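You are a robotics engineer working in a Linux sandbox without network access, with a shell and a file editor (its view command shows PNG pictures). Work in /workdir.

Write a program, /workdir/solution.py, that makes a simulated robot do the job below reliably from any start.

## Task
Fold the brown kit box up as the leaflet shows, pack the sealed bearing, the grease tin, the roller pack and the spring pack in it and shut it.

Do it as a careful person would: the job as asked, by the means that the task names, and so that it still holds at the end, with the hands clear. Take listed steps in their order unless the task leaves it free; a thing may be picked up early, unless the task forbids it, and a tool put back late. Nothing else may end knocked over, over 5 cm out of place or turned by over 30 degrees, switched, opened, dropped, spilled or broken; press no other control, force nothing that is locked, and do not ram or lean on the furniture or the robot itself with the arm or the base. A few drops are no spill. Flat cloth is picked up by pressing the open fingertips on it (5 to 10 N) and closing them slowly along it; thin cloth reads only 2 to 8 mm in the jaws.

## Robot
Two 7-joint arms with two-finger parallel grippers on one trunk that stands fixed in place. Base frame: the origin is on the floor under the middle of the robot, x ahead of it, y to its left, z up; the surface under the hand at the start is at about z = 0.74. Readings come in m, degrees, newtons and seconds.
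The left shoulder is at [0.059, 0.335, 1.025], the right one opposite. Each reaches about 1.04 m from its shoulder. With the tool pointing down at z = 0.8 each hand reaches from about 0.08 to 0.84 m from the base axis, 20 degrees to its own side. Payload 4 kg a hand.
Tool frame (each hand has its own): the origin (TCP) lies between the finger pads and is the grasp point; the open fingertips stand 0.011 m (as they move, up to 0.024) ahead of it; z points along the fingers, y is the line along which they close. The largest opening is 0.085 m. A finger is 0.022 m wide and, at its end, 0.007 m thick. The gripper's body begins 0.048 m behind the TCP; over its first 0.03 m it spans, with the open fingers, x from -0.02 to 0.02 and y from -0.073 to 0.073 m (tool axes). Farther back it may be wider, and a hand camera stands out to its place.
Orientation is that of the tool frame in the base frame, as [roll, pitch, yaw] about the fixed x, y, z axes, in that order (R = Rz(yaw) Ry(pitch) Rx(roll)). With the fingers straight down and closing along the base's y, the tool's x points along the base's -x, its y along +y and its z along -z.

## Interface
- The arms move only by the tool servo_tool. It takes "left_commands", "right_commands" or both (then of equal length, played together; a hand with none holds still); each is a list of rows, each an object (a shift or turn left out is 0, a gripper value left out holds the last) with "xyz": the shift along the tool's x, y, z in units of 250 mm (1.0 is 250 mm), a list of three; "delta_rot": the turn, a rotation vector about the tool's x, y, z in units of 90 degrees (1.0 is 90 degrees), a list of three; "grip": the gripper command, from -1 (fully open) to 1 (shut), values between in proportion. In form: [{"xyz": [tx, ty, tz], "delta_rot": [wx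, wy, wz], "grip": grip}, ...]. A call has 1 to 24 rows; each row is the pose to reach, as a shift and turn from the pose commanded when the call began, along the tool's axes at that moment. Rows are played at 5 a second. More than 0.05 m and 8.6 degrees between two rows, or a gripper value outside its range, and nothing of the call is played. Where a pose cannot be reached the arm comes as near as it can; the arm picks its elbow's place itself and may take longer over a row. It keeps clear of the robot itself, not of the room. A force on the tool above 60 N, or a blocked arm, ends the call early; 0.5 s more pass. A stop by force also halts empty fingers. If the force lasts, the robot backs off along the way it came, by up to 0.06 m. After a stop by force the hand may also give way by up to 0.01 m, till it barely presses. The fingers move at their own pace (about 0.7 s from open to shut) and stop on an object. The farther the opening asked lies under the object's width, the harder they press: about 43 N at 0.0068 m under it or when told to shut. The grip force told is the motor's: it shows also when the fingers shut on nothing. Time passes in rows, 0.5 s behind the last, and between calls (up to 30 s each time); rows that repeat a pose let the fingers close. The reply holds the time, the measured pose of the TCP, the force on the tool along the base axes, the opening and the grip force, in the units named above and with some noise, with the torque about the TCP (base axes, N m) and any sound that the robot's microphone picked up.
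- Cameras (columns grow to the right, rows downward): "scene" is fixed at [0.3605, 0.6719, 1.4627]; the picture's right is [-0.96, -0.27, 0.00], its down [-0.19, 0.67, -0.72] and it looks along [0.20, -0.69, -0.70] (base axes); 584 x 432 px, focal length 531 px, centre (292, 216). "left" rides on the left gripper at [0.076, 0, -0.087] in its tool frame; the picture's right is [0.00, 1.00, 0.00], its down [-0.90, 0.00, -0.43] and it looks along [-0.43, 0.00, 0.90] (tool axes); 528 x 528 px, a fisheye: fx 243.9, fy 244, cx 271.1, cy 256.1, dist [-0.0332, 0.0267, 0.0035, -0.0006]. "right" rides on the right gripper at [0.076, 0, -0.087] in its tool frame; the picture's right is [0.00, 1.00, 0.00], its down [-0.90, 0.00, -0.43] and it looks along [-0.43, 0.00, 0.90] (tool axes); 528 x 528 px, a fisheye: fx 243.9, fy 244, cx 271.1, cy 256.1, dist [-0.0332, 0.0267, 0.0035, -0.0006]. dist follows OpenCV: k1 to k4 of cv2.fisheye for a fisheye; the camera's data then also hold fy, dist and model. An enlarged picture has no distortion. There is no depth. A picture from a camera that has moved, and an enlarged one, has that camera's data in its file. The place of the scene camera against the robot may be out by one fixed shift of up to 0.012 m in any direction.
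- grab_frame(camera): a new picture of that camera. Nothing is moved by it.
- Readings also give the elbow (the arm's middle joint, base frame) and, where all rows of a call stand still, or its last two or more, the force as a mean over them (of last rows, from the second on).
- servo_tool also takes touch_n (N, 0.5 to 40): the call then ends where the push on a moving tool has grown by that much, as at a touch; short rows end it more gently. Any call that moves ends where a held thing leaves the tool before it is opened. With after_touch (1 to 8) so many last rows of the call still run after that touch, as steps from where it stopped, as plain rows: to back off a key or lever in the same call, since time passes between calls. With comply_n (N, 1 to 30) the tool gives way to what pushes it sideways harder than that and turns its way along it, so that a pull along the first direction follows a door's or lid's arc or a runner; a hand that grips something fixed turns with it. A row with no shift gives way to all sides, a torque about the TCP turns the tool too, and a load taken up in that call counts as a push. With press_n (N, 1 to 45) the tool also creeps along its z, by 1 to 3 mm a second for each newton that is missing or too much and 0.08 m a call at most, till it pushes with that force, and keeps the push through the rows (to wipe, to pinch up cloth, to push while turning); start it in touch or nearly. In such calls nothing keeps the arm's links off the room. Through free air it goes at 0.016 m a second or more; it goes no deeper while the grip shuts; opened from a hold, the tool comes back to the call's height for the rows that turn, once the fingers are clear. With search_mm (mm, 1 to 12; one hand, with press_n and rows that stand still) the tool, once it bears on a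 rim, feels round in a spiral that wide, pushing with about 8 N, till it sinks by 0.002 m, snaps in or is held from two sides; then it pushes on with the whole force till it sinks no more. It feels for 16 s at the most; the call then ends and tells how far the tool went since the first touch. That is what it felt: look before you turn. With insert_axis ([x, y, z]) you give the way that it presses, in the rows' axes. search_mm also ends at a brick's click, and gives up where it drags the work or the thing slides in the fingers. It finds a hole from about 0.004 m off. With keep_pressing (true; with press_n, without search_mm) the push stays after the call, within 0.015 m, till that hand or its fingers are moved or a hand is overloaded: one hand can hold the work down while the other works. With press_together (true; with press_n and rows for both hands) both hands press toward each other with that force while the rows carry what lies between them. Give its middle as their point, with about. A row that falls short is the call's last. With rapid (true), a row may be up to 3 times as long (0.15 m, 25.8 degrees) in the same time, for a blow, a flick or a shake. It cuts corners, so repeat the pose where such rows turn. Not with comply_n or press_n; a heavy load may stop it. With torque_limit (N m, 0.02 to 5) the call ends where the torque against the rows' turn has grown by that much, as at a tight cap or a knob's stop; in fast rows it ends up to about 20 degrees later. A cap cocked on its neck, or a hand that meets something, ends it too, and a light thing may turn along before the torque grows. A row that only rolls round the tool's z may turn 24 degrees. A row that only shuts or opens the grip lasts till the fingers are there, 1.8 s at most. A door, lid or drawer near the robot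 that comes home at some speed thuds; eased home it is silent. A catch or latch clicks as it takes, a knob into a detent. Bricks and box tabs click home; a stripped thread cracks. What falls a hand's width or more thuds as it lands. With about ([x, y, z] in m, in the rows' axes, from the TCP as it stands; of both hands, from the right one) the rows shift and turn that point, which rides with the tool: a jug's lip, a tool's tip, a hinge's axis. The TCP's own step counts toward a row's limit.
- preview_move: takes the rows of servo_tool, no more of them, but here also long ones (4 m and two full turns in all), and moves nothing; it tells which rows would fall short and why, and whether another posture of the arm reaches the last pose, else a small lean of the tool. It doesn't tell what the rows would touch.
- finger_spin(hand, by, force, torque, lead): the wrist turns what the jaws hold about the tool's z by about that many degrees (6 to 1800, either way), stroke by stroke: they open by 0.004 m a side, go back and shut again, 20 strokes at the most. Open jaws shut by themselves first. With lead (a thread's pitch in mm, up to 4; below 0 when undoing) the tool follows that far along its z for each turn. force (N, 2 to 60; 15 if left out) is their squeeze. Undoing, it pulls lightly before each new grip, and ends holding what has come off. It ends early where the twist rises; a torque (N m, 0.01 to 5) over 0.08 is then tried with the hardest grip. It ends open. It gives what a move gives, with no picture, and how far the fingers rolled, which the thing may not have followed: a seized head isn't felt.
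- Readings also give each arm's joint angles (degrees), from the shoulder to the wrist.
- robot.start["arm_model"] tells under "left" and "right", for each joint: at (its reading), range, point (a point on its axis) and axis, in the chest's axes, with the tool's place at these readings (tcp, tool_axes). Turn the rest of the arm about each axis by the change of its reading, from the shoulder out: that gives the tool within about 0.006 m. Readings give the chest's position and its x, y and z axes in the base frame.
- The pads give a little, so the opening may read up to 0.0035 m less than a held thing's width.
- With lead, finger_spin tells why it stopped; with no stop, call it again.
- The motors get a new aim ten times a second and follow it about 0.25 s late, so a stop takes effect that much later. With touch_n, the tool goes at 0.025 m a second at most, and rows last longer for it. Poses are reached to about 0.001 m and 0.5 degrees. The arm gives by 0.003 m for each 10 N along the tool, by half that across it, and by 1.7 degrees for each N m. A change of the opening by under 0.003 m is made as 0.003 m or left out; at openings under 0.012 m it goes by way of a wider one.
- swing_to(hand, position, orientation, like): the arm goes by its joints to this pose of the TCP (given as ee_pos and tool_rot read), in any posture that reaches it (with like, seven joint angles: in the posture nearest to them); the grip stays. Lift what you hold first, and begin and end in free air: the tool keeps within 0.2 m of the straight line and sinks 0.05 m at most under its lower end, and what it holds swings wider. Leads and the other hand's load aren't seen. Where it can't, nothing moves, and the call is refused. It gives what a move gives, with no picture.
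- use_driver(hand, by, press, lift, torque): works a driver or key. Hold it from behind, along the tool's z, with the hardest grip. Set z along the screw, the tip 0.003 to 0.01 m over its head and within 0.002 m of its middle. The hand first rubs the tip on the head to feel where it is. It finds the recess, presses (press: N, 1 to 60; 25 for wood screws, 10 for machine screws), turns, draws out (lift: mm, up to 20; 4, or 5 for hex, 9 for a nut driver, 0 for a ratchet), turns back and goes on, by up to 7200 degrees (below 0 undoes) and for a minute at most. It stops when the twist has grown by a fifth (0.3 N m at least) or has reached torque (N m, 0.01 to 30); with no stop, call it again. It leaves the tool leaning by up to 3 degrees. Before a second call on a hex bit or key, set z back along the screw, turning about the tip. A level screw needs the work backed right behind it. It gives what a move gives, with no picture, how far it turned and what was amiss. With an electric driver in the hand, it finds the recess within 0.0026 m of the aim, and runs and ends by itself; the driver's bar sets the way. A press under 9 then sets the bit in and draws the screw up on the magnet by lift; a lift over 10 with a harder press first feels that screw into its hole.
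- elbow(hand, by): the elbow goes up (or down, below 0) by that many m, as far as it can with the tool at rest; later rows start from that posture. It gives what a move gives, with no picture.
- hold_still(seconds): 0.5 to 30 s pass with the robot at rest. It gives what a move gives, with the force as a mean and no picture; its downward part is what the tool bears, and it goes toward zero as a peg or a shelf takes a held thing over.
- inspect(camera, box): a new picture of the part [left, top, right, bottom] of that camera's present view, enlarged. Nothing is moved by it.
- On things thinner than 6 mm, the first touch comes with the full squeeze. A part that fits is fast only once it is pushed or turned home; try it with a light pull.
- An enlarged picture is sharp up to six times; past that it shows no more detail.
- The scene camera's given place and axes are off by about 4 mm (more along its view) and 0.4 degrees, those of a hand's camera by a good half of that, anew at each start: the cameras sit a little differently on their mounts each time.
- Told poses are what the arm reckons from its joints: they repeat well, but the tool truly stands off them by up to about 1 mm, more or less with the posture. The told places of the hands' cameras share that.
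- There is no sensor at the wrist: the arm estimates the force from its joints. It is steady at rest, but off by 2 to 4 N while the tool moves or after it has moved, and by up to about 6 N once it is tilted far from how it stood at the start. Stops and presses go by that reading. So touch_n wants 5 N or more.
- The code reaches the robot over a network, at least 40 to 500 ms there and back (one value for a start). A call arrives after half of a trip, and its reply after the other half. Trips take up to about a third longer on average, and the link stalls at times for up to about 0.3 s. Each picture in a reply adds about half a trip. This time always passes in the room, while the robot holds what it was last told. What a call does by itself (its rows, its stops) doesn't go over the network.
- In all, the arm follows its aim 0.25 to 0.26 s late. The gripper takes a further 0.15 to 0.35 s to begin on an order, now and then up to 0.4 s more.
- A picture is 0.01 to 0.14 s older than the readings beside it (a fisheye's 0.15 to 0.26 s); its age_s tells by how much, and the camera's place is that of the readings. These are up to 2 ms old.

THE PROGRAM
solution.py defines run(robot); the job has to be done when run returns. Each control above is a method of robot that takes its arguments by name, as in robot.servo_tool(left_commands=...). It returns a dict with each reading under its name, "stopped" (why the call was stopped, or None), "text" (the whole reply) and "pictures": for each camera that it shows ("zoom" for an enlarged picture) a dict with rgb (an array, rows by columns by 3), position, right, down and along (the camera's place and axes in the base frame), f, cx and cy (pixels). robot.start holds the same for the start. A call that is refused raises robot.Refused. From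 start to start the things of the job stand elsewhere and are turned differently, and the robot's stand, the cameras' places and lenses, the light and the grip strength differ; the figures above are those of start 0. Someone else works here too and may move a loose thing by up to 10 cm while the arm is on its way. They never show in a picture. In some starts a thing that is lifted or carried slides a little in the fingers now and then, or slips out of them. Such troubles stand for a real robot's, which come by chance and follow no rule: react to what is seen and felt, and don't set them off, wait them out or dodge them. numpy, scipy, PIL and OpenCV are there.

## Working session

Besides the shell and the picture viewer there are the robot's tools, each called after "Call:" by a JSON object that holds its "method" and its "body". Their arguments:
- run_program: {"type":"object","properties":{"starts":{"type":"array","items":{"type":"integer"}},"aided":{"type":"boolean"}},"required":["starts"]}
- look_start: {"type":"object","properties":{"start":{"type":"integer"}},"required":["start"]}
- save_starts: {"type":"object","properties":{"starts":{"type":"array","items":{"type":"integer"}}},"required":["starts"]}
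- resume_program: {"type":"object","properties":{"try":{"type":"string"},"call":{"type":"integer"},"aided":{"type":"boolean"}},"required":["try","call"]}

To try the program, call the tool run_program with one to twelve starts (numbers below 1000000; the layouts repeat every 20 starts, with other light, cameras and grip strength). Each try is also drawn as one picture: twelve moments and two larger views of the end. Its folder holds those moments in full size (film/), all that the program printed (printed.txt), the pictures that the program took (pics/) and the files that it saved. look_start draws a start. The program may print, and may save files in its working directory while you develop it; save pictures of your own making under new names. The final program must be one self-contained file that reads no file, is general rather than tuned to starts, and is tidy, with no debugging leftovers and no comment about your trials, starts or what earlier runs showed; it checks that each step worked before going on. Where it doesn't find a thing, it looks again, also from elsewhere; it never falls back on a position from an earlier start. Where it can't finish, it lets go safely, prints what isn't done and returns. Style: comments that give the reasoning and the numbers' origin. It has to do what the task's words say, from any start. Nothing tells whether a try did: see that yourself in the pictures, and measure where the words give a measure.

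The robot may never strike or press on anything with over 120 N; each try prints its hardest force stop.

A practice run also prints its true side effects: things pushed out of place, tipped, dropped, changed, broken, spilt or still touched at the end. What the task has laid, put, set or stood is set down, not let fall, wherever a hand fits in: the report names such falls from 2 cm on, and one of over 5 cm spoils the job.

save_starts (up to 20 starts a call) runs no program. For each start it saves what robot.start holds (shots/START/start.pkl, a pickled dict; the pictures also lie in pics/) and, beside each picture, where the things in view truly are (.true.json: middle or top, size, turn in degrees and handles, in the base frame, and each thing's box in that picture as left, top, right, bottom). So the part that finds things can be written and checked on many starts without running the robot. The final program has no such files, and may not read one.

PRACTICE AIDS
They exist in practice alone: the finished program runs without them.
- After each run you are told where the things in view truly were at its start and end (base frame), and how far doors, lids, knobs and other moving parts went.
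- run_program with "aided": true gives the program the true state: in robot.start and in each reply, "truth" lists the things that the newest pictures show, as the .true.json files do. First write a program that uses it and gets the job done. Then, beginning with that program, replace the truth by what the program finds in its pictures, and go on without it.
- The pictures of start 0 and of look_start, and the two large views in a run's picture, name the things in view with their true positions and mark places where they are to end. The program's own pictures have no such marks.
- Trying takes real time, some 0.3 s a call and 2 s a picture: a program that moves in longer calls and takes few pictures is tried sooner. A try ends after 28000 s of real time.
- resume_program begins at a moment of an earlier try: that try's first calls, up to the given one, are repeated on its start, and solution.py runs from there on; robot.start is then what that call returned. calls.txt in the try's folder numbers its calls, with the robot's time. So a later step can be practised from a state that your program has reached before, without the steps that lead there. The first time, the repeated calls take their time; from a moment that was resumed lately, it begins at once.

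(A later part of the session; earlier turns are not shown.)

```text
truly, at the end (base frame, m): brown kit box middle [0.442, 0.012, 0.741], turned -171.0 degrees; sealed bearing middle [0.335, 0.273, 0.749], turned 129.0 degrees; brown kit box inside top [0.443, 0.011, 0.743], turned -171.0 degrees; grease tin middle [0.564, 0.254, 0.75], turned -94.0 degrees; roller pack middle [0.705, -0.345, 0.751], turned 140.0 degrees; spring pack middle [0.317, -0.372, 0.751], turned -89.0 degrees; brown kit box right lid wing middle [0.382, -0.221, 0.741], turned to 0.0 degrees (shut 90.0, open 0.0); brown kit box inner wall middle [0.416, 0.177, 0.741], turned to 0.0 degrees (shut 90.0, open 0.0); brown kit box wall top middle [0.421, 0.15, 0.741], turned to -0.0 degrees (shut 90.0, open 0.0); brown kit box right back ear middle [0.355, -0.114, 0.741], turned to 0.0 degrees (shut 90.0, open 0.0); brown kit box front wall middle [0.425, 0.122, 0.741], turned to -0.0 degrees (shut 90.0, open 0.0); brown kit box lid middle [0.476, -0.202, 0.741], turned to 0.0 degrees (shut 90.0, open 0.0); brown kit box right front ear middle [0.32, 0.107, 0.741], turned to -0.0 degrees (shut 90.0, open 0.0); brown kit box back wall middle [0.46, -0.098, 0.741], turned to -0.0 degrees (shut 90.0, open 0.0); brown kit box lid flap middle [0.492, -0.302, 0.741], turned to 0.0 degrees (shut 90.0, open 0.0); brown kit box left front ear middle [0.529, 0.14, 0.741], turned to -0.0 degrees (shut 90.0, open 0.0)
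truly, parts that move: brown kit box left front ear turns from 90 (shut) to 0 (open) degrees: -0 at the start, -0 to -0 on the way, -0 at the end; brown kit box wall top turns from 90 (shut) to 0 (open) degrees: -0 at the start, -0 to -0 on the way, -0 at the end; brown kit box front wall turns from 90 (shut) to 0 (open) degrees: -0 at the start, -0 to -0 on the way, -0 at the end; brown kit box inner wall turns from 90 (shut) to 0 (open) degrees: 0 at the start, 0 to 0 on the way, 0 at the end; brown kit box left side turns from 90 (shut) to 0 (open) degrees: 0 at the start, 0 to 0 on the way, 0 at the end; brown kit box lid turns from 90 (shut) to 0 (open) degrees: 0 at the start, 0 to 0 on the way, 0 at the end; brown kit box lid flap turns from 90 (shut) to 0 (open) degrees: 0 at the start, 0 to 0 on the way, 0 at the end; brown kit box left lid wing turns from 90 (shut) to 0 (open) degrees: 0 at the start, 0 to 0 on the way, 0 at the end
18.9 [-18.1, -10.8, -42.5, 119.7, 4.4, 45.6, -27.7] [-18.9, -10.6, -43.5, 119.6, 4.6, 45.8, -28.0]
Traceback (most recent call last):
  File "solution.py", line 184, in run
    for c in ('left','right','scene'): grab(c,'survey')
                                       ~~~~^^^^^^^^^^^^
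  File "solution.py", line 177, in grab
    D.append(dict(tag=tag,cam=c,pic=r['pictures'][c if box is None else 'zoom'],truth=r.get('truth'),pose={h:(r[h+'_ee_pos'],r[h+'_tool_rot'],r[h+'_opening']) for h in HANDS}))
                                                                                                              ~^^^^^^^^^^^^^
KeyError: 'left_ee_pos'

start 3: the program crashed; ended at 19 s after 3 calls; force stops 0; side effects: none; picture: runs/045_start3/film.png
truly, at the start (base frame, m): brown kit box middle [0.568, 0.016, 0.741], turned 152.0 degrees; sealed bearing middle [0.702, 0.244, 0.749], turned 133.0 degrees; brown kit box inside top [0.567, 0.014, 0.743], turned 152.0 degrees; grease tin middle [0.433, 0.254, 0.75], turned -131.0 degrees; roller pack middle [0.466, -0.343, 0.751], turned -97.0 degrees; spring pack middle [0.612, -0.391, 0.751], turned 43.0 degrees; brown kit box right front ear middle [0.527, 0.165, 0.741], turned to -0.0 degrees (shut 90.0, open 0.0); brown kit box right side middle [0.474, 0.066, 0.741], turned to 0.0 degrees (shut 90.0, open 0.0); brown kit box front wall middle [0.62, 0.114, 0.741], turned to -0.0 degrees (shut 90.0, open 0.0); brown kit box wall top middle [0.633, 0.139, 0.741], turned to -0.0 degrees (shut 90.0, open 0.0); brown kit box inner wall middle [0.646, 0.163, 0.741], turned to 0.0 degrees (shut 90.0, open 0.0); brown kit box right back ear middle [0.422, -0.032, 0.741], turned to 0.0 degrees (shut 90.0, open 0.0); brown kit box left front ear middle [0.714, 0.065, 0.741], turned to -0.0 degrees (shut 90.0, open 0.0); brown kit box lid middle [0.466, -0.176, 0.741], turned to 0.0 degrees (shut 90.0, open 0.0); brown kit box lid flap middle [0.418, -0.266, 0.741], turned to 0.0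 degrees (shut 90.0, open 0.0); brown kit box right lid wing middle [0.38, -0.134, 0.741], turned to 0.0 degrees (shut 90.0, open 0.0)
truly, at the end (base frame, m): brown kit box middle [0.568, 0.016, 0.741], turned 152.0 degrees; sealed bearing middle [0.702, 0.244, 0.749], turned 133.0 degrees; brown kit box inside top [0.567, 0.014, 0.743], turned 152.0 degrees; grease tin middle [0.433, 0.254, 0.75], turned -131.0 degrees; roller pack middle [0.466, -0.343, 0.751], turned -97.0 degrees; spring pack middle [0.612, -0.391, 0.751], turned 43.0 degrees; brown kit box right lid wing middle [0.38, -0.134, 0.741], turned to 0.0 degrees (shut 90.0, open 0.0); brown kit box lid flap middle [0.418, -0.266, 0.741], turned to 0.0 degrees (shut 90.0, open 0.0); brown kit box lid middle [0.466, -0.176, 0.741], turned to 0.0 degrees (shut 90.0, open 0.0); brown kit box right front ear middle [0.527, 0.165, 0.741], turned to -0.0 degrees (shut 90.0, open 0.0); brown kit box right side middle [0.474, 0.066, 0.741], turned to 0.0 degrees (shut 90.0, open 0.0); brown kit box left lid wing middle [0.549, -0.224, 0.741], turned to 0.0 degrees (shut 90.0, open 0.0); brown kit box right back ear middle [0.422, -0.032, 0.741], turned to 0.0 degrees (shut 90.0, open 0.0); brown kit box back wall middle [0.516, -0.082, 0.741], turned to -0.0 degrees (shut 90.0, open 0.0); brown kit box left back ear middle [0.609, -0.132, 0.741], turned to 0.0 degrees (shut 90.0, open 0.0); yellow plug middle [0.419, -0.452, 0.747], turned -90.0 degrees
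truly, parts that move: brown kit box right front ear turns from 90 (shut) to 0 (open) degrees: -0 at the start, -0 to -0 on the way, -0 at the end; brown kit box right side turns from 90 (shut) to 0 (open) degrees: 0 at the start, 0 to 0 on the way, 0 at the end; brown kit box front wall turns from 90 (shut) to 0 (open) degrees: -0 at the start, -0 to -0 on the way, -0 at the end; brown kit box wall top turns from 90 (shut) to 0 (open) degrees: -0 at the start, -0 to -0 on the way, -0 at the end; brown kit box inner wall turns from 90 (shut) to 0 (open) degrees: 0 at the start, 0 to 0 on the way, 0 at the end; brown kit box right back ear turns from 90 (shut) to 0 (open) degrees: 0 at the start, 0 to 0 on the way, 0 at the end; brown kit box left front ear turns from 90 (shut) to 0 (open) degrees: -0 at the start, -0 to -0 on the way, -0 at the end; brown kit box lid turns from 90 (shut) to 0 (open) degrees: 0 at the start, 0 to 0 on the way, 0 at the end
18.6 [-17.7, -10.6, -42.5, 119.7, 5.0, 45.6, -28.4] [-19.3, -11.0, -43.5, 120.0, 4.1, 45.2, -27.2]
Traceback (most recent call last):
  File "solution.py", line 184, in run
    for c in ('left','right','scene'): grab(c,'survey')
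                                       ~~~~^^^^^^^^^^^^
  File "solution.py", line 177, in grab
    D.append(dict(tag=tag,cam=c,pic=r['pictures'][c if box is None else 'zoom'],truth=r.get('truth'),pose={h:(r[h+'_ee_pos'],r[h+'_tool_rot'],r[h+'_opening']) for h in HANDS}))
                                                                                                              ~^^^^^^^^^^^^^
KeyError: 'left_ee_pos'

start 4: the program crashed; ended at 17 s after 3 calls; force stops 0; side effects: none; picture: runs/045_start4/film.png
truly, at the start (base frame, m): brown kit box middle [0.534, 0.189, 0.741], turned 180.0 degrees; sealed bearing middle [0.307, 0.395, 0.749], turned 117.0 degrees; brown kit box inside top [0.534, 0.188, 0.743], turned 180.0 degrees; grease tin middle [0.489, 0.473, 0.75], turned 3.0 degrees; roller pack middle [0.32, -0.149, 0.751], turned -150.0 degrees; spring pack middle [0.554, -0.24, 0.751], turned -163.0 degrees; brown kit box inner wall middle [0.535, 0.356, 0.741], turned to 0.0 degrees (shut 90.0, open 0.0); brown kit box right lid wing middle [0.437, -0.031, 0.741], turned to 0.0 degrees (shut 90.0, open 0.0); brown kit box wall top middle [0.535, 0.329, 0.741], turned to -0.0 degrees (shut 90.0, open 0.0); brown kit box right front ear middle [0.429, 0.302, 0.741], turned to -0.0 degrees (shut 90.0, open 0.0); brown kit box right back ear middle [0.428, 0.079, 0.741], turned to 0.0 degrees (shut 90.0, open 0.0); brown kit box front wall middle [0.535, 0.301, 0.741], turned to -0.0 degrees (shut 90.0, open 0.0); brown kit box lid middle [0.533, -0.028, 0.741], turned to 0.0 degrees (shut 90.0, open 0.0); brown kit box back wall middle [0.534, 0.078, 0.741], turned to -0.0 degrees (shut 90.0, open 0.0); brown kit box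 left front ear middle [0.641, 0.301, 0.741], turned to -0.0 degrees (shut 90.0, open 0.0); brown kit box lid flap middle [0.533, -0.129, 0.741], turned to 0.0 degrees (shut 90.0, open 0.0)
truly, at the end (base frame, m): brown kit box middle [0.534, 0.189, 0.741], turned 180.0 degrees; sealed bearing middle [0.307, 0.395, 0.749], turned 117.0 degrees; brown kit box inside top [0.534, 0.188, 0.743], turned 180.0 degrees; grease tin middle [0.489, 0.473, 0.75], turned 3.0 degrees; roller pack middle [0.32, -0.149, 0.751], turned -150.0 degrees; spring pack middle [0.554, -0.24, 0.751], turned -163.0 degrees; brown kit box right side middle [0.428, 0.19, 0.741], turned to 0.0 degrees (shut 90.0, open 0.0); yellow plug middle [0.319, -0.302, 0.747], turned -90.0 degrees; brown kit box right front ear middle [0.429, 0.302, 0.741], turned to -0.0 degrees (shut 90.0, open 0.0); brown kit box right back ear middle [0.428, 0.079, 0.741], turned to 0.0 degrees (shut 90.0, open 0.0); yellow lead middle [0.472, -0.302, 0.743]; yellow plug middle [0.319, -0.348, 0.747], turned -90.0 degrees; brown kit box lid flap middle [0.533, -0.129, 0.741], turned to 0.0 degrees (shut 90.0, open 0.0); yellow lead middle [0.472, -0.348, 0.743]; brown kit box right lid wing middle [0.437, -0.031, 0.741], turned to 0.0 degrees (shut 90.0, open 0.0); brown kit box front wall middle [0.535, 0.301, 0.741], turned to -0.0 degrees (shut 90.0, open 0.0)
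truly, parts that move: brown kit box inner wall turns from 90 (shut) to 0 (open) degrees: 0 at the start, 0 to 0 on the way, 0 at the end; brown kit box right lid wing turns from 90 (shut) to 0 (open) degrees: 0 at the start, 0 to 0 on the way, 0 at the end; brown kit box wall top turns from 90 (shut) to 0 (open) degrees: -0 at the start, -0 to -0 on the way, -0 at the end; brown kit box right front ear turns from 90 (shut) to 0 (open) degrees: -0 at the start, -0 to -0 on the way, -0 at the end; brown kit box right back ear turns from 90 (shut) to 0 (open) degrees: 0 at the start, 0 to 0 on the way, 0 at the end; brown kit box front wall turns from 90 (shut) to 0 (open) degrees: -0 at the start, -0 to -0 on the way, -0 at the end; brown kit box lid turns from 90 (shut) to 0 (open) degrees: 0 at the start, 0 to 0 on the way, 0 at the end; brown kit box back wall turns from 90 (shut) to 0 (open) degrees: -0 at the start, -0 to -0 on the way, -0 at the end
16.3 [-17.4, -10.9, -41.9, 119.9, 4.5, 45.4, -28.0] [-17.2, -10.5, -42.0, 119.7, 4.9, 45.7, -28.3]
Traceback (most recent call last):
  File "solution.py", line 184, in run
    for c in ('left','right','scene'): grab(c,'survey')
                                       ~~~~^^^^^^^^^^^^
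  File "solution.py", line 177, in grab
    D.append(dict(tag=tag,cam=c,pic=r['pictures'][c if box is None else 'zoom'],truth=r.get('truth'),pose={h:(r[h+'_ee_pos'],r[h+'_tool_rot'],r[h+'_opening']) for h in HANDS}))
                                                                                                              ~^^^^^^^^^^^^^
KeyError: 'left_ee_pos'

start 5: the program crashed; ended at 20 s after 3 calls; force stops 0; side effects: none; picture: runs/045_start5/film.png
truly, at the start (base frame, m): brown kit box middle [0.583, 0.026, 0.741], turned -158.0 degrees; sealed bearing middle [0.504, 0.393, 0.749], turned 113.0 degrees; brown kit box inside top [0.584, 0.025, 0.743], turned -158.0 degrees; grease tin middle [0.6, 0.381, 0.75], turned 48.0 degrees; roller pack middle [0.469, -0.178, 0.751], turned 18.0 degrees; spring pack middle [0.465, -0.28, 0.751], turned 31.0 degrees; brown kit box inner wall middle [0.52, 0.181, 0.741], turned to 0.0 degrees (shut 90.0, open 0.0); brown kit box wall top middle [0.53, 0.155, 0.741], turned to -0.0 degrees (shut 90.0, open 0.0); brown kit box right back ear middle [0.527, -0.116, 0.741], turned to 0.0 degrees (shut 90.0, open 0.0); brown kit box front wall middle [0.541, 0.129, 0.741], turned to -0.0 degrees (shut 90.0, open 0.0); brown kit box right lid wing middle [0.578, -0.214, 0.741], turned to 0.0 degrees (shut 90.0, open 0.0); brown kit box right front ear middle [0.442, 0.09, 0.741], turned to -0.0 degrees (shut 90.0, open 0.0); brown kit box right side middle [0.485, -0.014, 0.741], turned to 0.0 degrees (shut 90.0, open 0.0); yellow plug middle [0.469, -0.352, 0.747], turned -90.0 degrees; brown kit box left front ear middle [0.639, 0.171, 0.741], turned to -0.0 degrees (shut 90.0, open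 0.0); brown kit box back wall middle [0.625, -0.077, 0.741], turned to -0.0 degrees (shut 90.0, open 0.0)
truly, at the end (base frame, m): brown kit box middle [0.583, 0.026, 0.741], turned -158.0 degrees; sealed bearing middle [0.504, 0.393, 0.749], turned 113.0 degrees; brown kit box inside top [0.584, 0.025, 0.743], turned -158.0 degrees; grease tin middle [0.6, 0.381, 0.75], turned 48.0 degrees; roller pack middle [0.469, -0.178, 0.751], turned 18.0 degrees; spring pack middle [0.465, -0.28, 0.751], turned 31.0 degrees; brown kit box right front ear middle [0.442, 0.09, 0.741], turned to -0.0 degrees (shut 90.0, open 0.0); brown kit box inner wall middle [0.52, 0.181, 0.741], turned to 0.0 degrees (shut 90.0, open 0.0); brown kit box wall top middle [0.53, 0.155, 0.741], turned to -0.0 degrees (shut 90.0, open 0.0); yellow plug middle [0.469, -0.352, 0.747], turned -90.0 degrees; brown kit box right back ear middle [0.527, -0.116, 0.741], turned to 0.0 degrees (shut 90.0, open 0.0); brown kit box front wall middle [0.541, 0.129, 0.741], turned to -0.0 degrees (shut 90.0, open 0.0); brown kit box right lid wing middle [0.578, -0.214, 0.741], turned to 0.0 degrees (shut 90.0, open 0.0); yellow plug middle [0.469, -0.398, 0.747], turned -90.0 degrees; brown kit box right side middle [0.485, -0.014, 0.741], turned to 0.0 degrees (shut 90.0, open 0.0); yellow plug middle [0.469, -0.444, 0.747], turned -90.0 degrees
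truly, parts that move: brown kit box inner wall turns from 90 (shut) to 0 (open) degrees: 0 at the start, 0 to 0 on the way, 0 at the end; brown kit box wall top turns from 90 (shut) to 0 (open) degrees: -0 at the start, -0 to -0 on the way, -0 at the end; brown kit box right back ear turns from 90 (shut) to 0 (open) degrees: 0 at the start, 0 to 0 on the way, 0 at the end; brown kit box front wall turns from 90 (shut) to 0 (open) degrees: -0 at the start, -0 to -0 on the way, -0 at the end; brown kit box right lid wing turns from 90 (shut) to 0 (open) degrees: 0 at the start, 0 to 0 on the way, 0 at the end; brown kit box right front ear turns from 90 (shut) to 0 (open) degrees: -0 at the start, -0 to -0 on the way, -0 at the end; brown kit box right side turns from 90 (shut) to 0 (open) degrees: 0 at the start, 0 to 0 on the way, 0 at the end; brown kit box left front ear turns from 90 (shut) to 0 (open) degrees: -0 at the start, -0 to -0 on the way, -0 at the end
19.2 [-19.0, -11.1, -43.1, 119.9, 4.0, 45.2, -27.2] [-19.6, -11.0, -43.5, 119.8, 3.7, 45.5, -26.8]
Traceback (most recent call last):
  File "solution.py", line 184, in run
    for c in ('left','right','scene'): grab(c,'survey')
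                                       ~~~~^^^^^^^^^^^^
  File "solution.py", line 177, in grab
    D.append(dict(tag=tag,cam=c,pic=r['pictures'][c if box is None else 'zoom'],truth=r.get('truth'),pose={h:(r[h+'_ee_pos'],r[h+'_tool_rot'],r[h+'_opening']) for h in HANDS}))
                                                                                                              ~^^^^^^^^^^^^^
KeyError: 'left_ee_pos'

start 6: the program crashed; ended at 17 s after 3 calls; force stops 0; side effects: none; picture: runs/045_start6/film.png
truly, at the start (base frame, m): brown kit box middle [0.527, 0.156, 0.741], turned 164.0 degrees; sealed bearing middle [0.448, 0.379, 0.749], turned 118.0 degrees; brown kit box inside top [0.526, 0.154, 0.743], turned 164.0 degrees; grease tin middle [0.733, 0.276, 0.75], turned -156.0 degrees; roller pack middle [0.476, -0.294, 0.751], turned 5.0 degrees; spring pack middle [0.422, -0.21, 0.751], turned -53.0 degrees; brown kit box lid flap middle [0.439, -0.151, 0.741], turned to 0.0 degrees (shut 90.0, open 0.0); brown kit box left lid wing middle [0.558, -0.083, 0.741], turned to 0.0 degrees (shut 90.0, open 0.0); brown kit box lid middle [0.467, -0.053, 0.741], turned to 0.0 degrees (shut 90.0, open 0.0); brown kit box inner wall middle [0.573, 0.316, 0.741], turned to 0.0 degrees (shut 90.0, open 0.0); brown kit box wall top middle [0.565, 0.289, 0.741], turned to -0.0 degrees (shut 90.0, open 0.0); brown kit box right front ear middle [0.456, 0.293, 0.741], turned to -0.0 degrees (shut 90.0, open 0.0); brown kit box front wall middle [0.557, 0.263, 0.741], turned to -0.0 degrees (shut 90.0, open 0.0); yellow lead middle [0.572, -0.352, 0.743]; brown kit box right lid wing middle [0.374, -0.03, 0.741], turned to 0.0 degrees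 (shut 90.0, open 0.0); brown kit box left back ear middle [0.598, 0.02, 0.741], turned to 0.0 degrees (shut 90.0, open 0.0)
truly, at the end (base frame, m): brown kit box middle [0.527, 0.156, 0.741], turned 164.0 degrees; sealed bearing middle [0.448, 0.379, 0.749], turned 118.0 degrees; brown kit box inside top [0.526, 0.154, 0.743], turned 164.0 degrees; grease tin middle [0.733, 0.276, 0.75], turned -156.0 degrees; roller pack middle [0.476, -0.294, 0.751], turned 5.0 degrees; spring pack middle [0.422, -0.21, 0.751], turned -53.0 degrees; brown kit box right side middle [0.425, 0.185, 0.741], turned to 0.0 degrees (shut 90.0, open 0.0); brown kit box lid flap middle [0.439, -0.151, 0.741], turned to 0.0 degrees (shut 90.0, open 0.0); brown kit box right front ear middle [0.456, 0.293, 0.741], turned to -0.0 degrees (shut 90.0, open 0.0); brown kit box right back ear middle [0.394, 0.078, 0.741], turned to 0.0 degrees (shut 90.0, open 0.0); yellow plug middle [0.419, -0.352, 0.747], turned -90.0 degrees; brown kit box right lid wing middle [0.374, -0.03, 0.741], turned to 0.0 degrees (shut 90.0, open 0.0); brown kit box lid middle [0.467, -0.053, 0.741], turned to 0.0 degrees (shut 90.0, open 0.0); brown kit box front wall middle [0.557, 0.263, 0.741], turned to -0.0 degrees (shut 90.0, open 0.0); brown kit box back wall middle [0.496, 0.049, 0.741], turned to -0.0 degrees (shut 90.0, open 0.0); yellow plug middle [0.419, -0.398, 0.747], turned -90.0 degrees
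truly, parts that move: brown kit box lid flap turns from 90 (shut) to 0 (open) degrees: 0 at the start, 0 to 0 on the way, 0 at the end; brown kit box left lid wing turns from 90 (shut) to 0 (open) degrees: 0 at the start, 0 to 0 on the way, 0 at the end; brown kit box lid turns from 90 (shut) to 0 (open) degrees: 0 at the start, 0 to 0 on the way, 0 at the end; brown kit box inner wall turns from 90 (shut) to 0 (open) degrees: 0 at the start, 0 to 0 on the way, 0 at the end; brown kit box wall top turns from 90 (shut) to 0 (open) degrees: -0 at the start, -0 to -0 on the way, -0 at the end; brown kit box right front ear turns from 90 (shut) to 0 (open) degrees: -0 at the start, -0 to -0 on the way, -0 at the end; brown kit box front wall turns from 90 (shut) to 0 (open) degrees: -0 at the start, -0 to -0 on the way, -0 at the end; brown kit box right lid wing turns from 90 (shut) to 0 (open) degrees: 0 at the start, 0 to 0 on the way, 0 at the end
16.6 [-15.8, -10.3, -40.7, 119.7, 5.3, 45.8, -28.8] [-18.5, -10.8, -42.9, 119.8, 4.3, 45.6, -27.7]
Traceback (most recent call last):
  File "solution.py", line 184, in run
    for c in ('left','right','scene'): grab(c,'survey')
                                       ~~~~^^^^^^^^^^^^
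  File "solution.py", line 177, in grab
    D.append(dict(tag=tag,cam=c,pic=r['pictures'][c if box is None else 'zoom'],truth=r.get('truth'),pose={h:(r[h+'_ee_pos'],r[h+'_tool_rot'],r[h+'_opening']) for h in HANDS}))
                                                                                                              ~^^^^^^^^^^^^^
KeyError: 'left_ee_pos'

start 7: the program crashed; ended at 17 s after 3 calls; force stops 0; side effects: none; picture: runs/045_start7/film.png
truly, at the start (base frame, m): brown kit box middle [0.458, 0.094, 0.741], turned 153.0 degrees; sealed bearing middle [0.368, 0.309, 0.749], turned 176.0 degrees; brown kit box inside top [0.458, 0.092, 0.743], turned 153.0 degrees; grease tin middle [0.668, 0.3, 0.75], turned 169.0 degrees; roller pack middle [0.361, -0.284, 0.751], turned 72.0 degrees; spring pack middle [0.516, -0.277, 0.751], turned -130.0 degrees; brown kit box left back ear middle [0.503, -0.053, 0.741], turned to 0.0 degrees (shut 90.0, open 0.0); brown kit box left lid wing middle [0.445, -0.146, 0.741], turned to 0.0 degrees (shut 90.0, open 0.0); brown kit box inner wall middle [0.533, 0.243, 0.741], turned to 0.0 degrees (shut 90.0, open 0.0); brown kit box wall top middle [0.521, 0.218, 0.741], turned to -0.0 degrees (shut 90.0, open 0.0); brown kit box left side middle [0.553, 0.046, 0.741], turned to -0.0 degrees (shut 90.0, open 0.0); brown kit box front wall middle [0.508, 0.193, 0.741], turned to -0.0 degrees (shut 90.0, open 0.0); brown kit box back wall middle [0.408, -0.005, 0.741], turned to -0.0 degrees (shut 90.0, open 0.0); brown kit box lid middle [0.361, -0.1, 0.741], turned to -0.0 degrees (shut 90.0, open 0.0); brown kit box right front ear middle [0.414, 0.242, 0.741], turned to -0.0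 degrees (shut 90.0, open 0.0); box leaflet middle [0.798, -0.013, 0.873], turned -105.0 degrees
truly, at the end (base frame, m): brown kit box middle [0.458, 0.094, 0.741], turned 153.0 degrees; sealed bearing middle [0.368, 0.309, 0.749], turned 176.0 degrees; brown kit box inside top [0.458, 0.092, 0.743], turned 153.0 degrees; grease tin middle [0.668, 0.3, 0.75], turned 169.0 degrees; roller pack middle [0.361, -0.284, 0.751], turned 72.0 degrees; spring pack middle [0.516, -0.277, 0.751], turned -130.0 degrees; brown kit box right front ear middle [0.414, 0.242, 0.741], turned to -0.0 degrees (shut 90.0, open 0.0); brown kit box right side middle [0.363, 0.142, 0.741], turned to 0.0 degrees (shut 90.0, open 0.0); brown kit box lid flap middle [0.315, -0.191, 0.741], turned to 0.0 degrees (shut 90.0, open 0.0); brown kit box left lid wing middle [0.445, -0.146, 0.741], turned to 0.0 degrees (shut 90.0, open 0.0); brown kit box lid middle [0.361, -0.1, 0.741], turned to -0.0 degrees (shut 90.0, open 0.0); brown kit box front wall middle [0.508, 0.193, 0.741], turned to -0.0 degrees (shut 90.0, open 0.0); brown kit box wall top middle [0.521, 0.218, 0.741], turned to -0.0 degrees (shut 90.0, open 0.0); brown kit box inner wall middle [0.533, 0.243, 0.741], turned to 0.0 degrees (shut 90.0, open 0.0); brown kit box right back ear middle [0.314, 0.043, 0.741], turned to 0.0 degrees (shut 90.0, open 0.0); brown kit box right lid wing middle [0.274, -0.06, 0.741], turned to 0.0 degrees (shut 90.0, open 0.0)
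truly, parts that move: brown kit box left back ear turns from 90 (shut) to 0 (open) degrees: 0 at the start, 0 to 0 on the way, 0 at the end; brown kit box left lid wing turns from 90 (shut) to 0 (open) degrees: 0 at the start, 0 to 0 on the way, 0 at the end; brown kit box inner wall turns from 90 (shut) to 0 (open) degrees: 0 at the start, 0 to 0 on the way, 0 at the end; brown kit box wall top turns from 90 (shut) to 0 (open) degrees: -0 at the start, -0 to -0 on the way, -0 at the end; brown kit box left side turns from 90 (shut) to 0 (open) degrees: -0 at the start, -0 to -0 on the way, -0 at the end; brown kit box front wall turns from 90 (shut) to 0 (open) degrees: -0 at the start, -0 to -0 on the way, -0 at the end; brown kit box back wall turns from 90 (shut) to 0 (open) degrees: -0 at the start, -0 to -0 on the way, -0 at the end; brown kit box lid turns from 90 (shut) to 0 (open) degrees: -0 at the start, -0 to -0 on the way, -0 at the end
16.9 [-16.7, -10.6, -41.7, 119.8, 5.3, 45.4, -28.8] [-18.8, -10.7, -42.9, 119.6, 4.0, 45.6, -27.2]
Traceback (most recent call last):
  File "solution.py", line 184, in run
    for c in ('left','right','scene'): grab(c,'survey')
                                       ~~~~^^^^^^^^^^^^
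  File "solution.py", line 177, in grab
    D.append(dict(tag=tag,cam=c,pic=r['pictures'][c if box is None else 'zoom'],truth=r.get('truth'),pose={h:(r[h+'_ee_pos'],r[h+'_tool_rot'],r[h+'_opening']) for h in HANDS}))
                                                                                                              ~^^^^^^^^^^^^^
KeyError: 'left_ee_pos'

start 8: the program crashed; ended at 17 s after 3 calls; force stops 0; side effects: none; picture: runs/045_start8/film.png
truly, at the start (base frame, m): brown kit box middle [0.586, 0.17, 0.741], turned 168.0 degrees; sealed bearing middle [0.491, 0.392, 0.749], turned 53.0 degrees; brown kit box inside top [0.586, 0.168, 0.743], turned 168.0 degrees; grease tin middle [0.763, 0.349, 0.75], turned 43.0 degrees; roller pack middle [0.446, -0.204, 0.751], turned -106.0 degrees; spring pack middle [0.774, -0.242, 0.751], turned -151.0 degrees; brown kit box right front ear middle [0.507, 0.302, 0.741], turned to -0.0 degrees (shut 90.0, open 0.0); brown kit box inner wall middle [0.622, 0.333, 0.741], turned to 0.0 degrees (shut 90.0, open 0.0); brown kit box wall top middle [0.616, 0.306, 0.741], turned to -0.0 degrees (shut 90.0, open 0.0); brown kit box lid flap middle [0.519, -0.142, 0.741], turned to 0.0 degrees (shut 90.0, open 0.0); brown kit box front wall middle [0.61, 0.278, 0.741], turned to -0.0 degrees (shut 90.0, open 0.0); brown kit box lid middle [0.54, -0.043, 0.741], turned to 0.0 degrees (shut 90.0, open 0.0); brown kit box right side middle [0.483, 0.192, 0.741], turned to 0.0 degrees (shut 90.0, open 0.0); brown kit box left lid wing middle [0.633, -0.066, 0.741], turned to 0.0 degrees (shut 90.0, open 0.0); brown kit box right lid wing middle [0.446, -0.025, 0.741], turned to 0.0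 degrees (shut 90.0, open 0.0); yellow plug middle [0.469, -0.352, 0.747], turned -90.0 degrees
truly, at the end (base frame, m): brown kit box middle [0.586, 0.17, 0.741], turned 168.0 degrees; sealed bearing middle [0.491, 0.392, 0.749], turned 53.0 degrees; brown kit box inside top [0.586, 0.168, 0.743], turned 168.0 degrees; grease tin middle [0.763, 0.349, 0.75], turned 43.0 degrees; roller pack middle [0.446, -0.204, 0.751], turned -106.0 degrees; spring pack middle [0.774, -0.242, 0.751], turned -151.0 degrees; brown kit box right side middle [0.483, 0.192, 0.741], turned to 0.0 degrees (shut 90.0, open 0.0); brown kit box right back ear middle [0.459, 0.084, 0.741], turned to 0.0 degrees (shut 90.0, open 0.0); brown kit box lid flap middle [0.519, -0.142, 0.741], turned to 0.0 degrees (shut 90.0, open 0.0); brown kit box right front ear middle [0.507, 0.302, 0.741], turned to -0.0 degrees (shut 90.0, open 0.0); yellow plug middle [0.469, -0.352, 0.747], turned -90.0 degrees; brown kit box right lid wing middle [0.446, -0.025, 0.741], turned to 0.0 degrees (shut 90.0, open 0.0); yellow plug middle [0.469, -0.398, 0.747], turned -90.0 degrees; brown kit box lid middle [0.54, -0.043, 0.741], turned to 0.0 degrees (shut 90.0, open 0.0); brown kit box back wall middle [0.563, 0.061, 0.741], turned to -0.0 degrees (shut 90.0, open 0.0); brown kit box front wall middle [0.61, 0.278, 0.741], turned to -0.0 degrees (shut 90.0, open 0.0)
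truly, parts that move: brown kit box right front ear turns from 90 (shut) to 0 (open) degrees: -0 at the start, -0 to -0 on the way, -0 at the end; brown kit box inner wall turns from 90 (shut) to 0 (open) degrees: 0 at the start, 0 to 0 on the way, 0 at the end; brown kit box wall top turns from 90 (shut) to 0 (open) degrees: -0 at the start, -0 to -0 on the way, -0 at the end; brown kit box lid flap turns from 90 (shut) to 0 (open) degrees: 0 at the start, 0 to 0 on the way, 0 at the end; brown kit box front wall turns from 90 (shut) to 0 (open) degrees: -0 at the start, -0 to -0 on the way, -0 at the end; brown kit box lid turns from 90 (shut) to 0 (open) degrees: 0 at the start, 0 to 0 on the way, 0 at the end; brown kit box right side turns from 90 (shut) to 0 (open) degrees: 0 at the start, 0 to 0 on the way, 0 at the end; brown kit box left lid wing turns from 90 (shut) to 0 (open) degrees: 0 at the start, 0 to 0 on the way, 0 at the end
16.3 [-16.9, -10.6, -41.8, 119.9, 5.3, 45.4, -28.6] [-17.9, -10.8, -42.5, 119.9, 4.8, 45.4, -28.0]
Traceback (most recent call last):
  File "solution.py", line 184, in run
    for c in ('left','right','scene'): grab(c,'survey')
                                       ~~~~^^^^^^^^^^^^
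  File "solution.py", line 177, in grab
    D.append(dict(tag=tag,cam=c,pic=r['pictures'][c if box is None else 'zoom'],truth=r.get('truth'),pose={h:(r[h+'_ee_pos'],r[h+'_tool_rot'],r[h+'_opening']) for h in HANDS}))
                                                                                                              ~^^^^^^^^^^^^^
KeyError: 'left_ee_pos'

start 9: the program crashed; ended at 20 s after 3 calls; force stops 0; side effects: none; picture: runs/045_start9/film.png
truly, at the start (base frame, m): brown kit box middle [0.439, 0.063, 0.741], turned 149.0 degrees; sealed bearing middle [0.48, 0.36, 0.749], turned 136.0 degrees; brown kit box inside top [0.438, 0.062, 0.743], turned 149.0 degrees; grease tin middle [0.704, 0.237, 0.75], turned 138.0 degrees; roller pack middle [0.33, -0.337, 0.751], turned -32.0 degrees; spring pack middle [0.518, -0.227, 0.751], turned -83.0 degrees; brown kit box wall top middle [0.511, 0.182, 0.741], turned to -0.0 degrees (shut 90.0, open 0.0); brown kit box inner wall middle [0.526, 0.206, 0.741], turned to 0.0 degrees (shut 90.0, open 0.0); brown kit box front wall middle [0.497, 0.158, 0.741], turned to -0.0 degrees (shut 90.0, open 0.0); brown kit box right front ear middle [0.407, 0.215, 0.741], turned to -0.0 degrees (shut 90.0, open 0.0); brown kit box left front ear middle [0.588, 0.104, 0.741], turned to -0.0 degrees (shut 90.0, open 0.0); brown kit box left back ear middle [0.471, -0.086, 0.741], turned to 0.0 degrees (shut 90.0, open 0.0); brown kit box left lid wing middle [0.405, -0.175, 0.741], turned to 0.0 degrees (shut 90.0, open 0.0); brown kit box right side middle [0.348, 0.119, 0.741], turned to 0.0 degrees (shut 90.0, open 0.0); brown kit box left side middle [0.529, 0.008, 0.741], turned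 to -0.0 degrees (shut 90.0, open 0.0); brown kit box back wall middle [0.381, -0.031, 0.741], turned to -0.0 degrees (shut 90.0, open 0.0)
truly, at the end (base frame, m): brown kit box middle [0.439, 0.063, 0.741], turned 149.0 degrees; sealed bearing middle [0.48, 0.36, 0.749], turned 136.0 degrees; brown kit box inside top [0.438, 0.062, 0.743], turned 149.0 degrees; grease tin middle [0.704, 0.237, 0.75], turned 138.0 degrees; roller pack middle [0.33, -0.337, 0.751], turned -32.0 degrees; spring pack middle [0.518, -0.227, 0.751], turned -83.0 degrees; brown kit box right front ear middle [0.407, 0.215, 0.741], turned to -0.0 degrees (shut 90.0, open 0.0); brown kit box left lid wing middle [0.405, -0.175, 0.741], turned to 0.0 degrees (shut 90.0, open 0.0); brown kit box right side middle [0.348, 0.119, 0.741], turned to 0.0 degrees (shut 90.0, open 0.0); brown kit box lid middle [0.325, -0.122, 0.741], turned to 0.0 degrees (shut 90.0, open 0.0); brown kit box lid flap middle [0.272, -0.208, 0.741], turned to 0.0 degrees (shut 90.0, open 0.0); brown kit box front wall middle [0.497, 0.158, 0.741], turned to -0.0 degrees (shut 90.0, open 0.0); brown kit box wall top middle [0.511, 0.182, 0.741], turned to -0.0 degrees (shut 90.0, open 0.0); brown kit box inner wall middle [0.526, 0.206, 0.741], turned to 0.0 degrees (shut 90.0, open 0.0); brown kit box left back ear middle [0.471, -0.086, 0.741], turned to 0.0 degrees (shut 90.0, open 0.0); brown kit box back wall middle [0.381, -0.031, 0.741], turned to -0.0 degrees (shut 90.0, open 0.0)
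truly, parts that move: brown kit box wall top turns from 90 (shut) to 0 (open) degrees: -0 at the start, -0 to -0 on the way, -0 at the end; brown kit box inner wall turns from 90 (shut) to 0 (open) degrees: 0 at the start, 0 to 0 on the way, 0 at the end; brown kit box front wall turns from 90 (shut) to 0 (open) degrees: -0 at the start, -0 to -0 on the way, -0 at the end; brown kit box right front ear turns from 90 (shut) to 0 (open) degrees: -0 at the start, -0 to -0 on the way, -0 at the end; brown kit box left front ear turns from 90 (shut) to 0 (open) degrees: -0 at the start, -0 to -0 on the way, -0 at the end; brown kit box left back ear turns from 90 (shut) to 0 (open) degrees: 0 at the start, 0 to 0 on the way, 0 at the end; brown kit box left lid wing turns from 90 (shut) to 0 (open) degrees: 0 at the start, 0 to 0 on the way, 0 at the end; brown kit box right side turns from 90 (shut) to 0 (open) degrees: 0 at the start, 0 to 0 on the way, 0 at the end
19.2 [-18.0, -10.6, -42.5, 119.7, 4.6, 45.5, -27.9] [-18.5, -11.0, -42.7, 120.0, 4.1, 45.2, -27.5]
Traceback (most recent call last):
  File "solution.py", line 184, in run
    for c in ('left','right','scene'): grab(c,'survey')
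                                       ~~~~^^^^^^^^^^^^
  File "solution.py", line 177, in grab
    D.append(dict(tag=tag,cam=c,pic=r['pictures'][c if box is None else 'zoom'],truth=r.get('truth'),pose={h:(r[h+'_ee_pos'],r[h+'_tool_rot'],r[h+'_opening']) for h in HANDS}))
                                                                                                              ~^^^^^^^^^^^^^
KeyError: 'left_ee_pos'

start 10: the program crashed; ended at 19 s after 3 calls; force stops 0; side effects: none; picture: runs/045_start10/film.png
truly, at the start (base frame, m): brown kit box middle [0.488, 0.03, 0.741], turned -170.0 degrees; sealed bearing middle [0.623, 0.344, 0.749], turned -6.0 degrees; brown kit box inside top [0.489, 0.029, 0.743], turned -170.0 degrees; grease tin middle [0.513, 0.323, 0.75], turned -162.0 degrees; roller pack middle [0.538, -0.351, 0.751], turned 155.0 degrees; spring pack middle [0.738, -0.27, 0.751], turned -7.0 degrees; brown kit box inner wall middle [0.459, 0.194, 0.741], turned to 0.0 degrees (shut 90.0, open 0.0); brown kit box wall top middle [0.464, 0.167, 0.741], turned to -0.0 degrees (shut 90.0, open 0.0); brown kit box front wall middle [0.469, 0.14, 0.741], turned to -0.0 degrees (shut 90.0, open 0.0); brown kit box left front ear middle [0.573, 0.16, 0.741], turned to -0.0 degrees (shut 90.0, open 0.0); brown kit box right front ear middle [0.364, 0.122, 0.741], turned to -0.0 degrees (shut 90.0, open 0.0); brown kit box right back ear middle [0.404, -0.097, 0.741], turned to 0.0 degrees (shut 90.0, open 0.0); brown kit box right lid wing middle [0.433, -0.204, 0.741], turned to 0.0 degrees (shut 90.0, open 0.0); brown kit box back wall middle [0.508, -0.079, 0.741], turned to -0.0 degrees (shut 90.0, open 0.0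); brown kit box lid middle [0.527, -0.183, 0.741], turned to 0.0 degrees (shut 90.0, open 0.0); brown kit box left side middle [0.593, 0.049, 0.741], turned to 0.0 degrees (shut 90.0, open 0.0)
truly, at the end (base frame, m): brown kit box middle [0.488, 0.03, 0.741], turned -170.0 degrees; sealed bearing middle [0.623, 0.344, 0.749], turned -6.0 degrees; brown kit box inside top [0.489, 0.029, 0.743], turned -170.0 degrees; grease tin middle [0.513, 0.323, 0.75], turned -162.0 degrees; roller pack middle [0.538, -0.351, 0.751], turned 155.0 degrees; spring pack middle [0.738, -0.27, 0.751], turned -7.0 degrees; brown kit box right lid wing middle [0.433, -0.204, 0.741], turned to 0.0 degrees (shut 90.0, open 0.0); brown kit box inner wall middle [0.459, 0.194, 0.741], turned to 0.0 degrees (shut 90.0, open 0.0); brown kit box right front ear middle [0.364, 0.122, 0.741], turned to -0.0 degrees (shut 90.0, open 0.0); brown kit box wall top middle [0.464, 0.167, 0.741], turned to -0.0 degrees (shut 90.0, open 0.0); brown kit box right back ear middle [0.404, -0.097, 0.741], turned to 0.0 degrees (shut 90.0, open 0.0); brown kit box front wall middle [0.469, 0.14, 0.741], turned to -0.0 degrees (shut 90.0, open 0.0); brown kit box lid middle [0.527, -0.183, 0.741], turned to 0.0 degrees (shut 90.0, open 0.0); brown kit box back wall middle [0.508, -0.079, 0.741], turned to -0.0 degrees (shut 90.0, open 0.0); brown kit box lid flap middle [0.545, -0.283, 0.741], turned to 0.0 degrees (shut 90.0, open 0.0); brown kit box right side middle [0.384, 0.012, 0.741], turned to 0.0 degrees (shut 90.0, open 0.0)
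truly, parts that move: brown kit box inner wall turns from 90 (shut) to 0 (open) degrees: 0 at the start, 0 to 0 on the way, 0 at the end; brown kit box wall top turns from 90 (shut) to 0 (open) degrees: -0 at the start, -0 to -0 on the way, -0 at the end; brown kit box front wall turns from 90 (shut) to 0 (open) degrees: -0 at the start, -0 to -0 on the way, -0 at the end; brown kit box left front ear turns from 90 (shut) to 0 (open) degrees: -0 at the start, -0 to -0 on the way, -0 at the end; brown kit box right front ear turns from 90 (shut) to 0 (open) degrees: -0 at the start, -0 to -0 on the way, -0 at the end; brown kit box right back ear turns from 90 (shut) to 0 (open) degrees: 0 at the start, 0 to 0 on the way, 0 at the end; brown kit box right lid wing turns from 90 (shut) to 0 (open) degrees: 0 at the start, 0 to 0 on the way, 0 at the end; brown kit box back wall turns from 90 (shut) to 0 (open) degrees: -0 at the start, -0 to -0 on the way, -0 at the end
18.7 [-19.8, -11.2, -43.4, 120.0, 3.3, 45.1, -26.5] [-19.9, -11.2, -43.8, 119.9, 3.6, 45.3, -26.7]
Traceback (most recent call last):
  File "solution.py", line 184, in run
    for c in ('left','right','scene'): grab(c,'survey')
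                                       ~~~~^^^^^^^^^^^^
  File "solution.py", line 177, in grab
    D.append(dict(tag=tag,cam=c,pic=r['pictures'][c if box is None else 'zoom'],truth=r.get('truth'),pose={h:(r[h+'_ee_pos'],r[h+'_tool_rot'],r[h+'_opening']) for h in HANDS}))
                                                                                                              ~^^^^^^^^^^^^^
KeyError: 'left_ee_pos'

start 11: the program crashed; ended at 19 s after 3 calls; force stops 0; side effects: none; picture: runs/045_start11/film.png
truly, at the start (base frame, m): brown kit box middle [0.484, -0.01, 0.741], turned -163.0 degrees; sealed bearing middle [0.497, 0.286, 0.749], turned 129.0 degrees; brown kit box inside top [0.484, -0.012, 0.743], turned -163.0 degrees; grease tin middle [0.735, 0.178, 0.75], turned -115.0 degrees; roller pack middle [0.653, -0.383, 0.751], turned -25.0 degrees; spring pack middle [0.449, -0.369, 0.751], turned -48.0 degrees; brown kit box left front ear middle [0.552, 0.129, 0.741], turned to -0.0 degrees (shut 90.0, open 0.0); brown kit box wall top middle [0.443, 0.123, 0.741], turned to -0.0 degrees (shut 90.0, open 0.0); brown kit box front wall middle [0.451, 0.096, 0.741], turned to -0.0 degrees (shut 90.0, open 0.0); brown kit box inner wall middle [0.434, 0.149, 0.741], turned to 0.0 degrees (shut 90.0, open 0.0); brown kit box left side middle [0.585, 0.021, 0.741], turned to 0.0 degrees (shut 90.0, open 0.0); brown kit box lid middle [0.548, -0.218, 0.741], turned to 0.0 degrees (shut 90.0, open 0.0); brown kit box right lid wing middle [0.457, -0.249, 0.741], turned to 0.0 degrees (shut 90.0, open 0.0); brown kit box back wall middle [0.517, -0.116, 0.741], turned to -0.0 degrees (shut 90.0, open 0.0); brown kit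 box right back ear middle [0.415, -0.147, 0.741], turned to 0.0 degrees (shut 90.0, open 0.0); brown kit box right front ear middle [0.349, 0.066, 0.741], turned to -0.0 degrees (shut 90.0, open 0.0)
truly, at the end (base frame, m): brown kit box middle [0.484, -0.01, 0.741], turned -163.0 degrees; sealed bearing middle [0.497, 0.286, 0.749], turned 129.0 degrees; brown kit box inside top [0.484, -0.012, 0.743], turned -163.0 degrees; grease tin middle [0.735, 0.178, 0.75], turned -115.0 degrees; roller pack middle [0.653, -0.383, 0.751], turned -25.0 degrees; spring pack middle [0.449, -0.369, 0.751], turned -48.0 degrees; brown kit box right back ear middle [0.415, -0.147, 0.741], turned to 0.0 degrees (shut 90.0, open 0.0); brown kit box inner wall middle [0.434, 0.149, 0.741], turned to 0.0 degrees (shut 90.0, open 0.0); brown kit box right lid wing middle [0.457, -0.249, 0.741], turned to 0.0 degrees (shut 90.0, open 0.0); brown kit box wall top middle [0.443, 0.123, 0.741], turned to -0.0 degrees (shut 90.0, open 0.0); brown kit box front wall middle [0.451, 0.096, 0.741], turned to -0.0 degrees (shut 90.0, open 0.0); brown kit box right front ear middle [0.349, 0.066, 0.741], turned to -0.0 degrees (shut 90.0, open 0.0); brown kit box right side middle [0.382, -0.041, 0.741], turned to 0.0 degrees (shut 90.0, open 0.0); brown kit box back wall middle [0.517, -0.116, 0.741], turned to -0.0 degrees (shut 90.0, open 0.0); brown kit box lid middle [0.548, -0.218, 0.741], turned to 0.0 degrees (shut 90.0, open 0.0); brown kit box left front ear middle [0.552, 0.129, 0.741], turned to -0.0 degrees (shut 90.0, open 0.0)
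truly, parts that move: brown kit box left front ear turns from 90 (shut) to 0 (open) degrees: -0 at the start, -0 to -0 on the way, -0 at the end; brown kit box wall top turns from 90 (shut) to 0 (open) degrees: -0 at the start, -0 to -0 on the way, -0 at the end; brown kit box front wall turns from 90 (shut) to 0 (open) degrees: -0 at the start, -0 to -0 on the way, -0 at the end; brown kit box inner wall turns from 90 (shut) to 0 (open) degrees: 0 at the start, 0 to 0 on the way, 0 at the end; brown kit box left side turns from 90 (shut) to 0 (open) degrees: 0 at the start, 0 to 0 on the way, 0 at the end; brown kit box lid turns from 90 (shut) to 0 (open) degrees: 0 at the start, 0 to 0 on the way, 0 at the end; brown kit box right lid wing turns from 90 (shut) to 0 (open) degrees: 0 at the start, 0 to 0 on the way, 0 at the end; brown kit box back wall turns from 90 (shut) to 0 (open) degrees: -0 at the start, -0 to -0 on the way, -0 at the end
18.6 [-19.3, -10.9, -42.9, 119.7, 3.4, 45.5, -26.4] [-19.2, -10.8, -43.3, 119.6, 4.0, 45.7, -27.2]
Traceback (most recent call last):
  File "solution.py", line 184, in run
    for c in ('left','right','scene'): grab(c,'survey')
                                       ~~~~^^^^^^^^^^^^
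  File "solution.py", line 177, in grab
    D.append(dict(tag=tag,cam=c,pic=r['pictures'][c if box is None else 'zoom'],truth=r.get('truth'),pose={h:(r[h+'_ee_pos'],r[h+'_tool_rot'],r[h+'_opening']) for h in HANDS}))
                                                                                                              ~^^^^^^^^^^^^^
KeyError: 'left_ee_pos'
```

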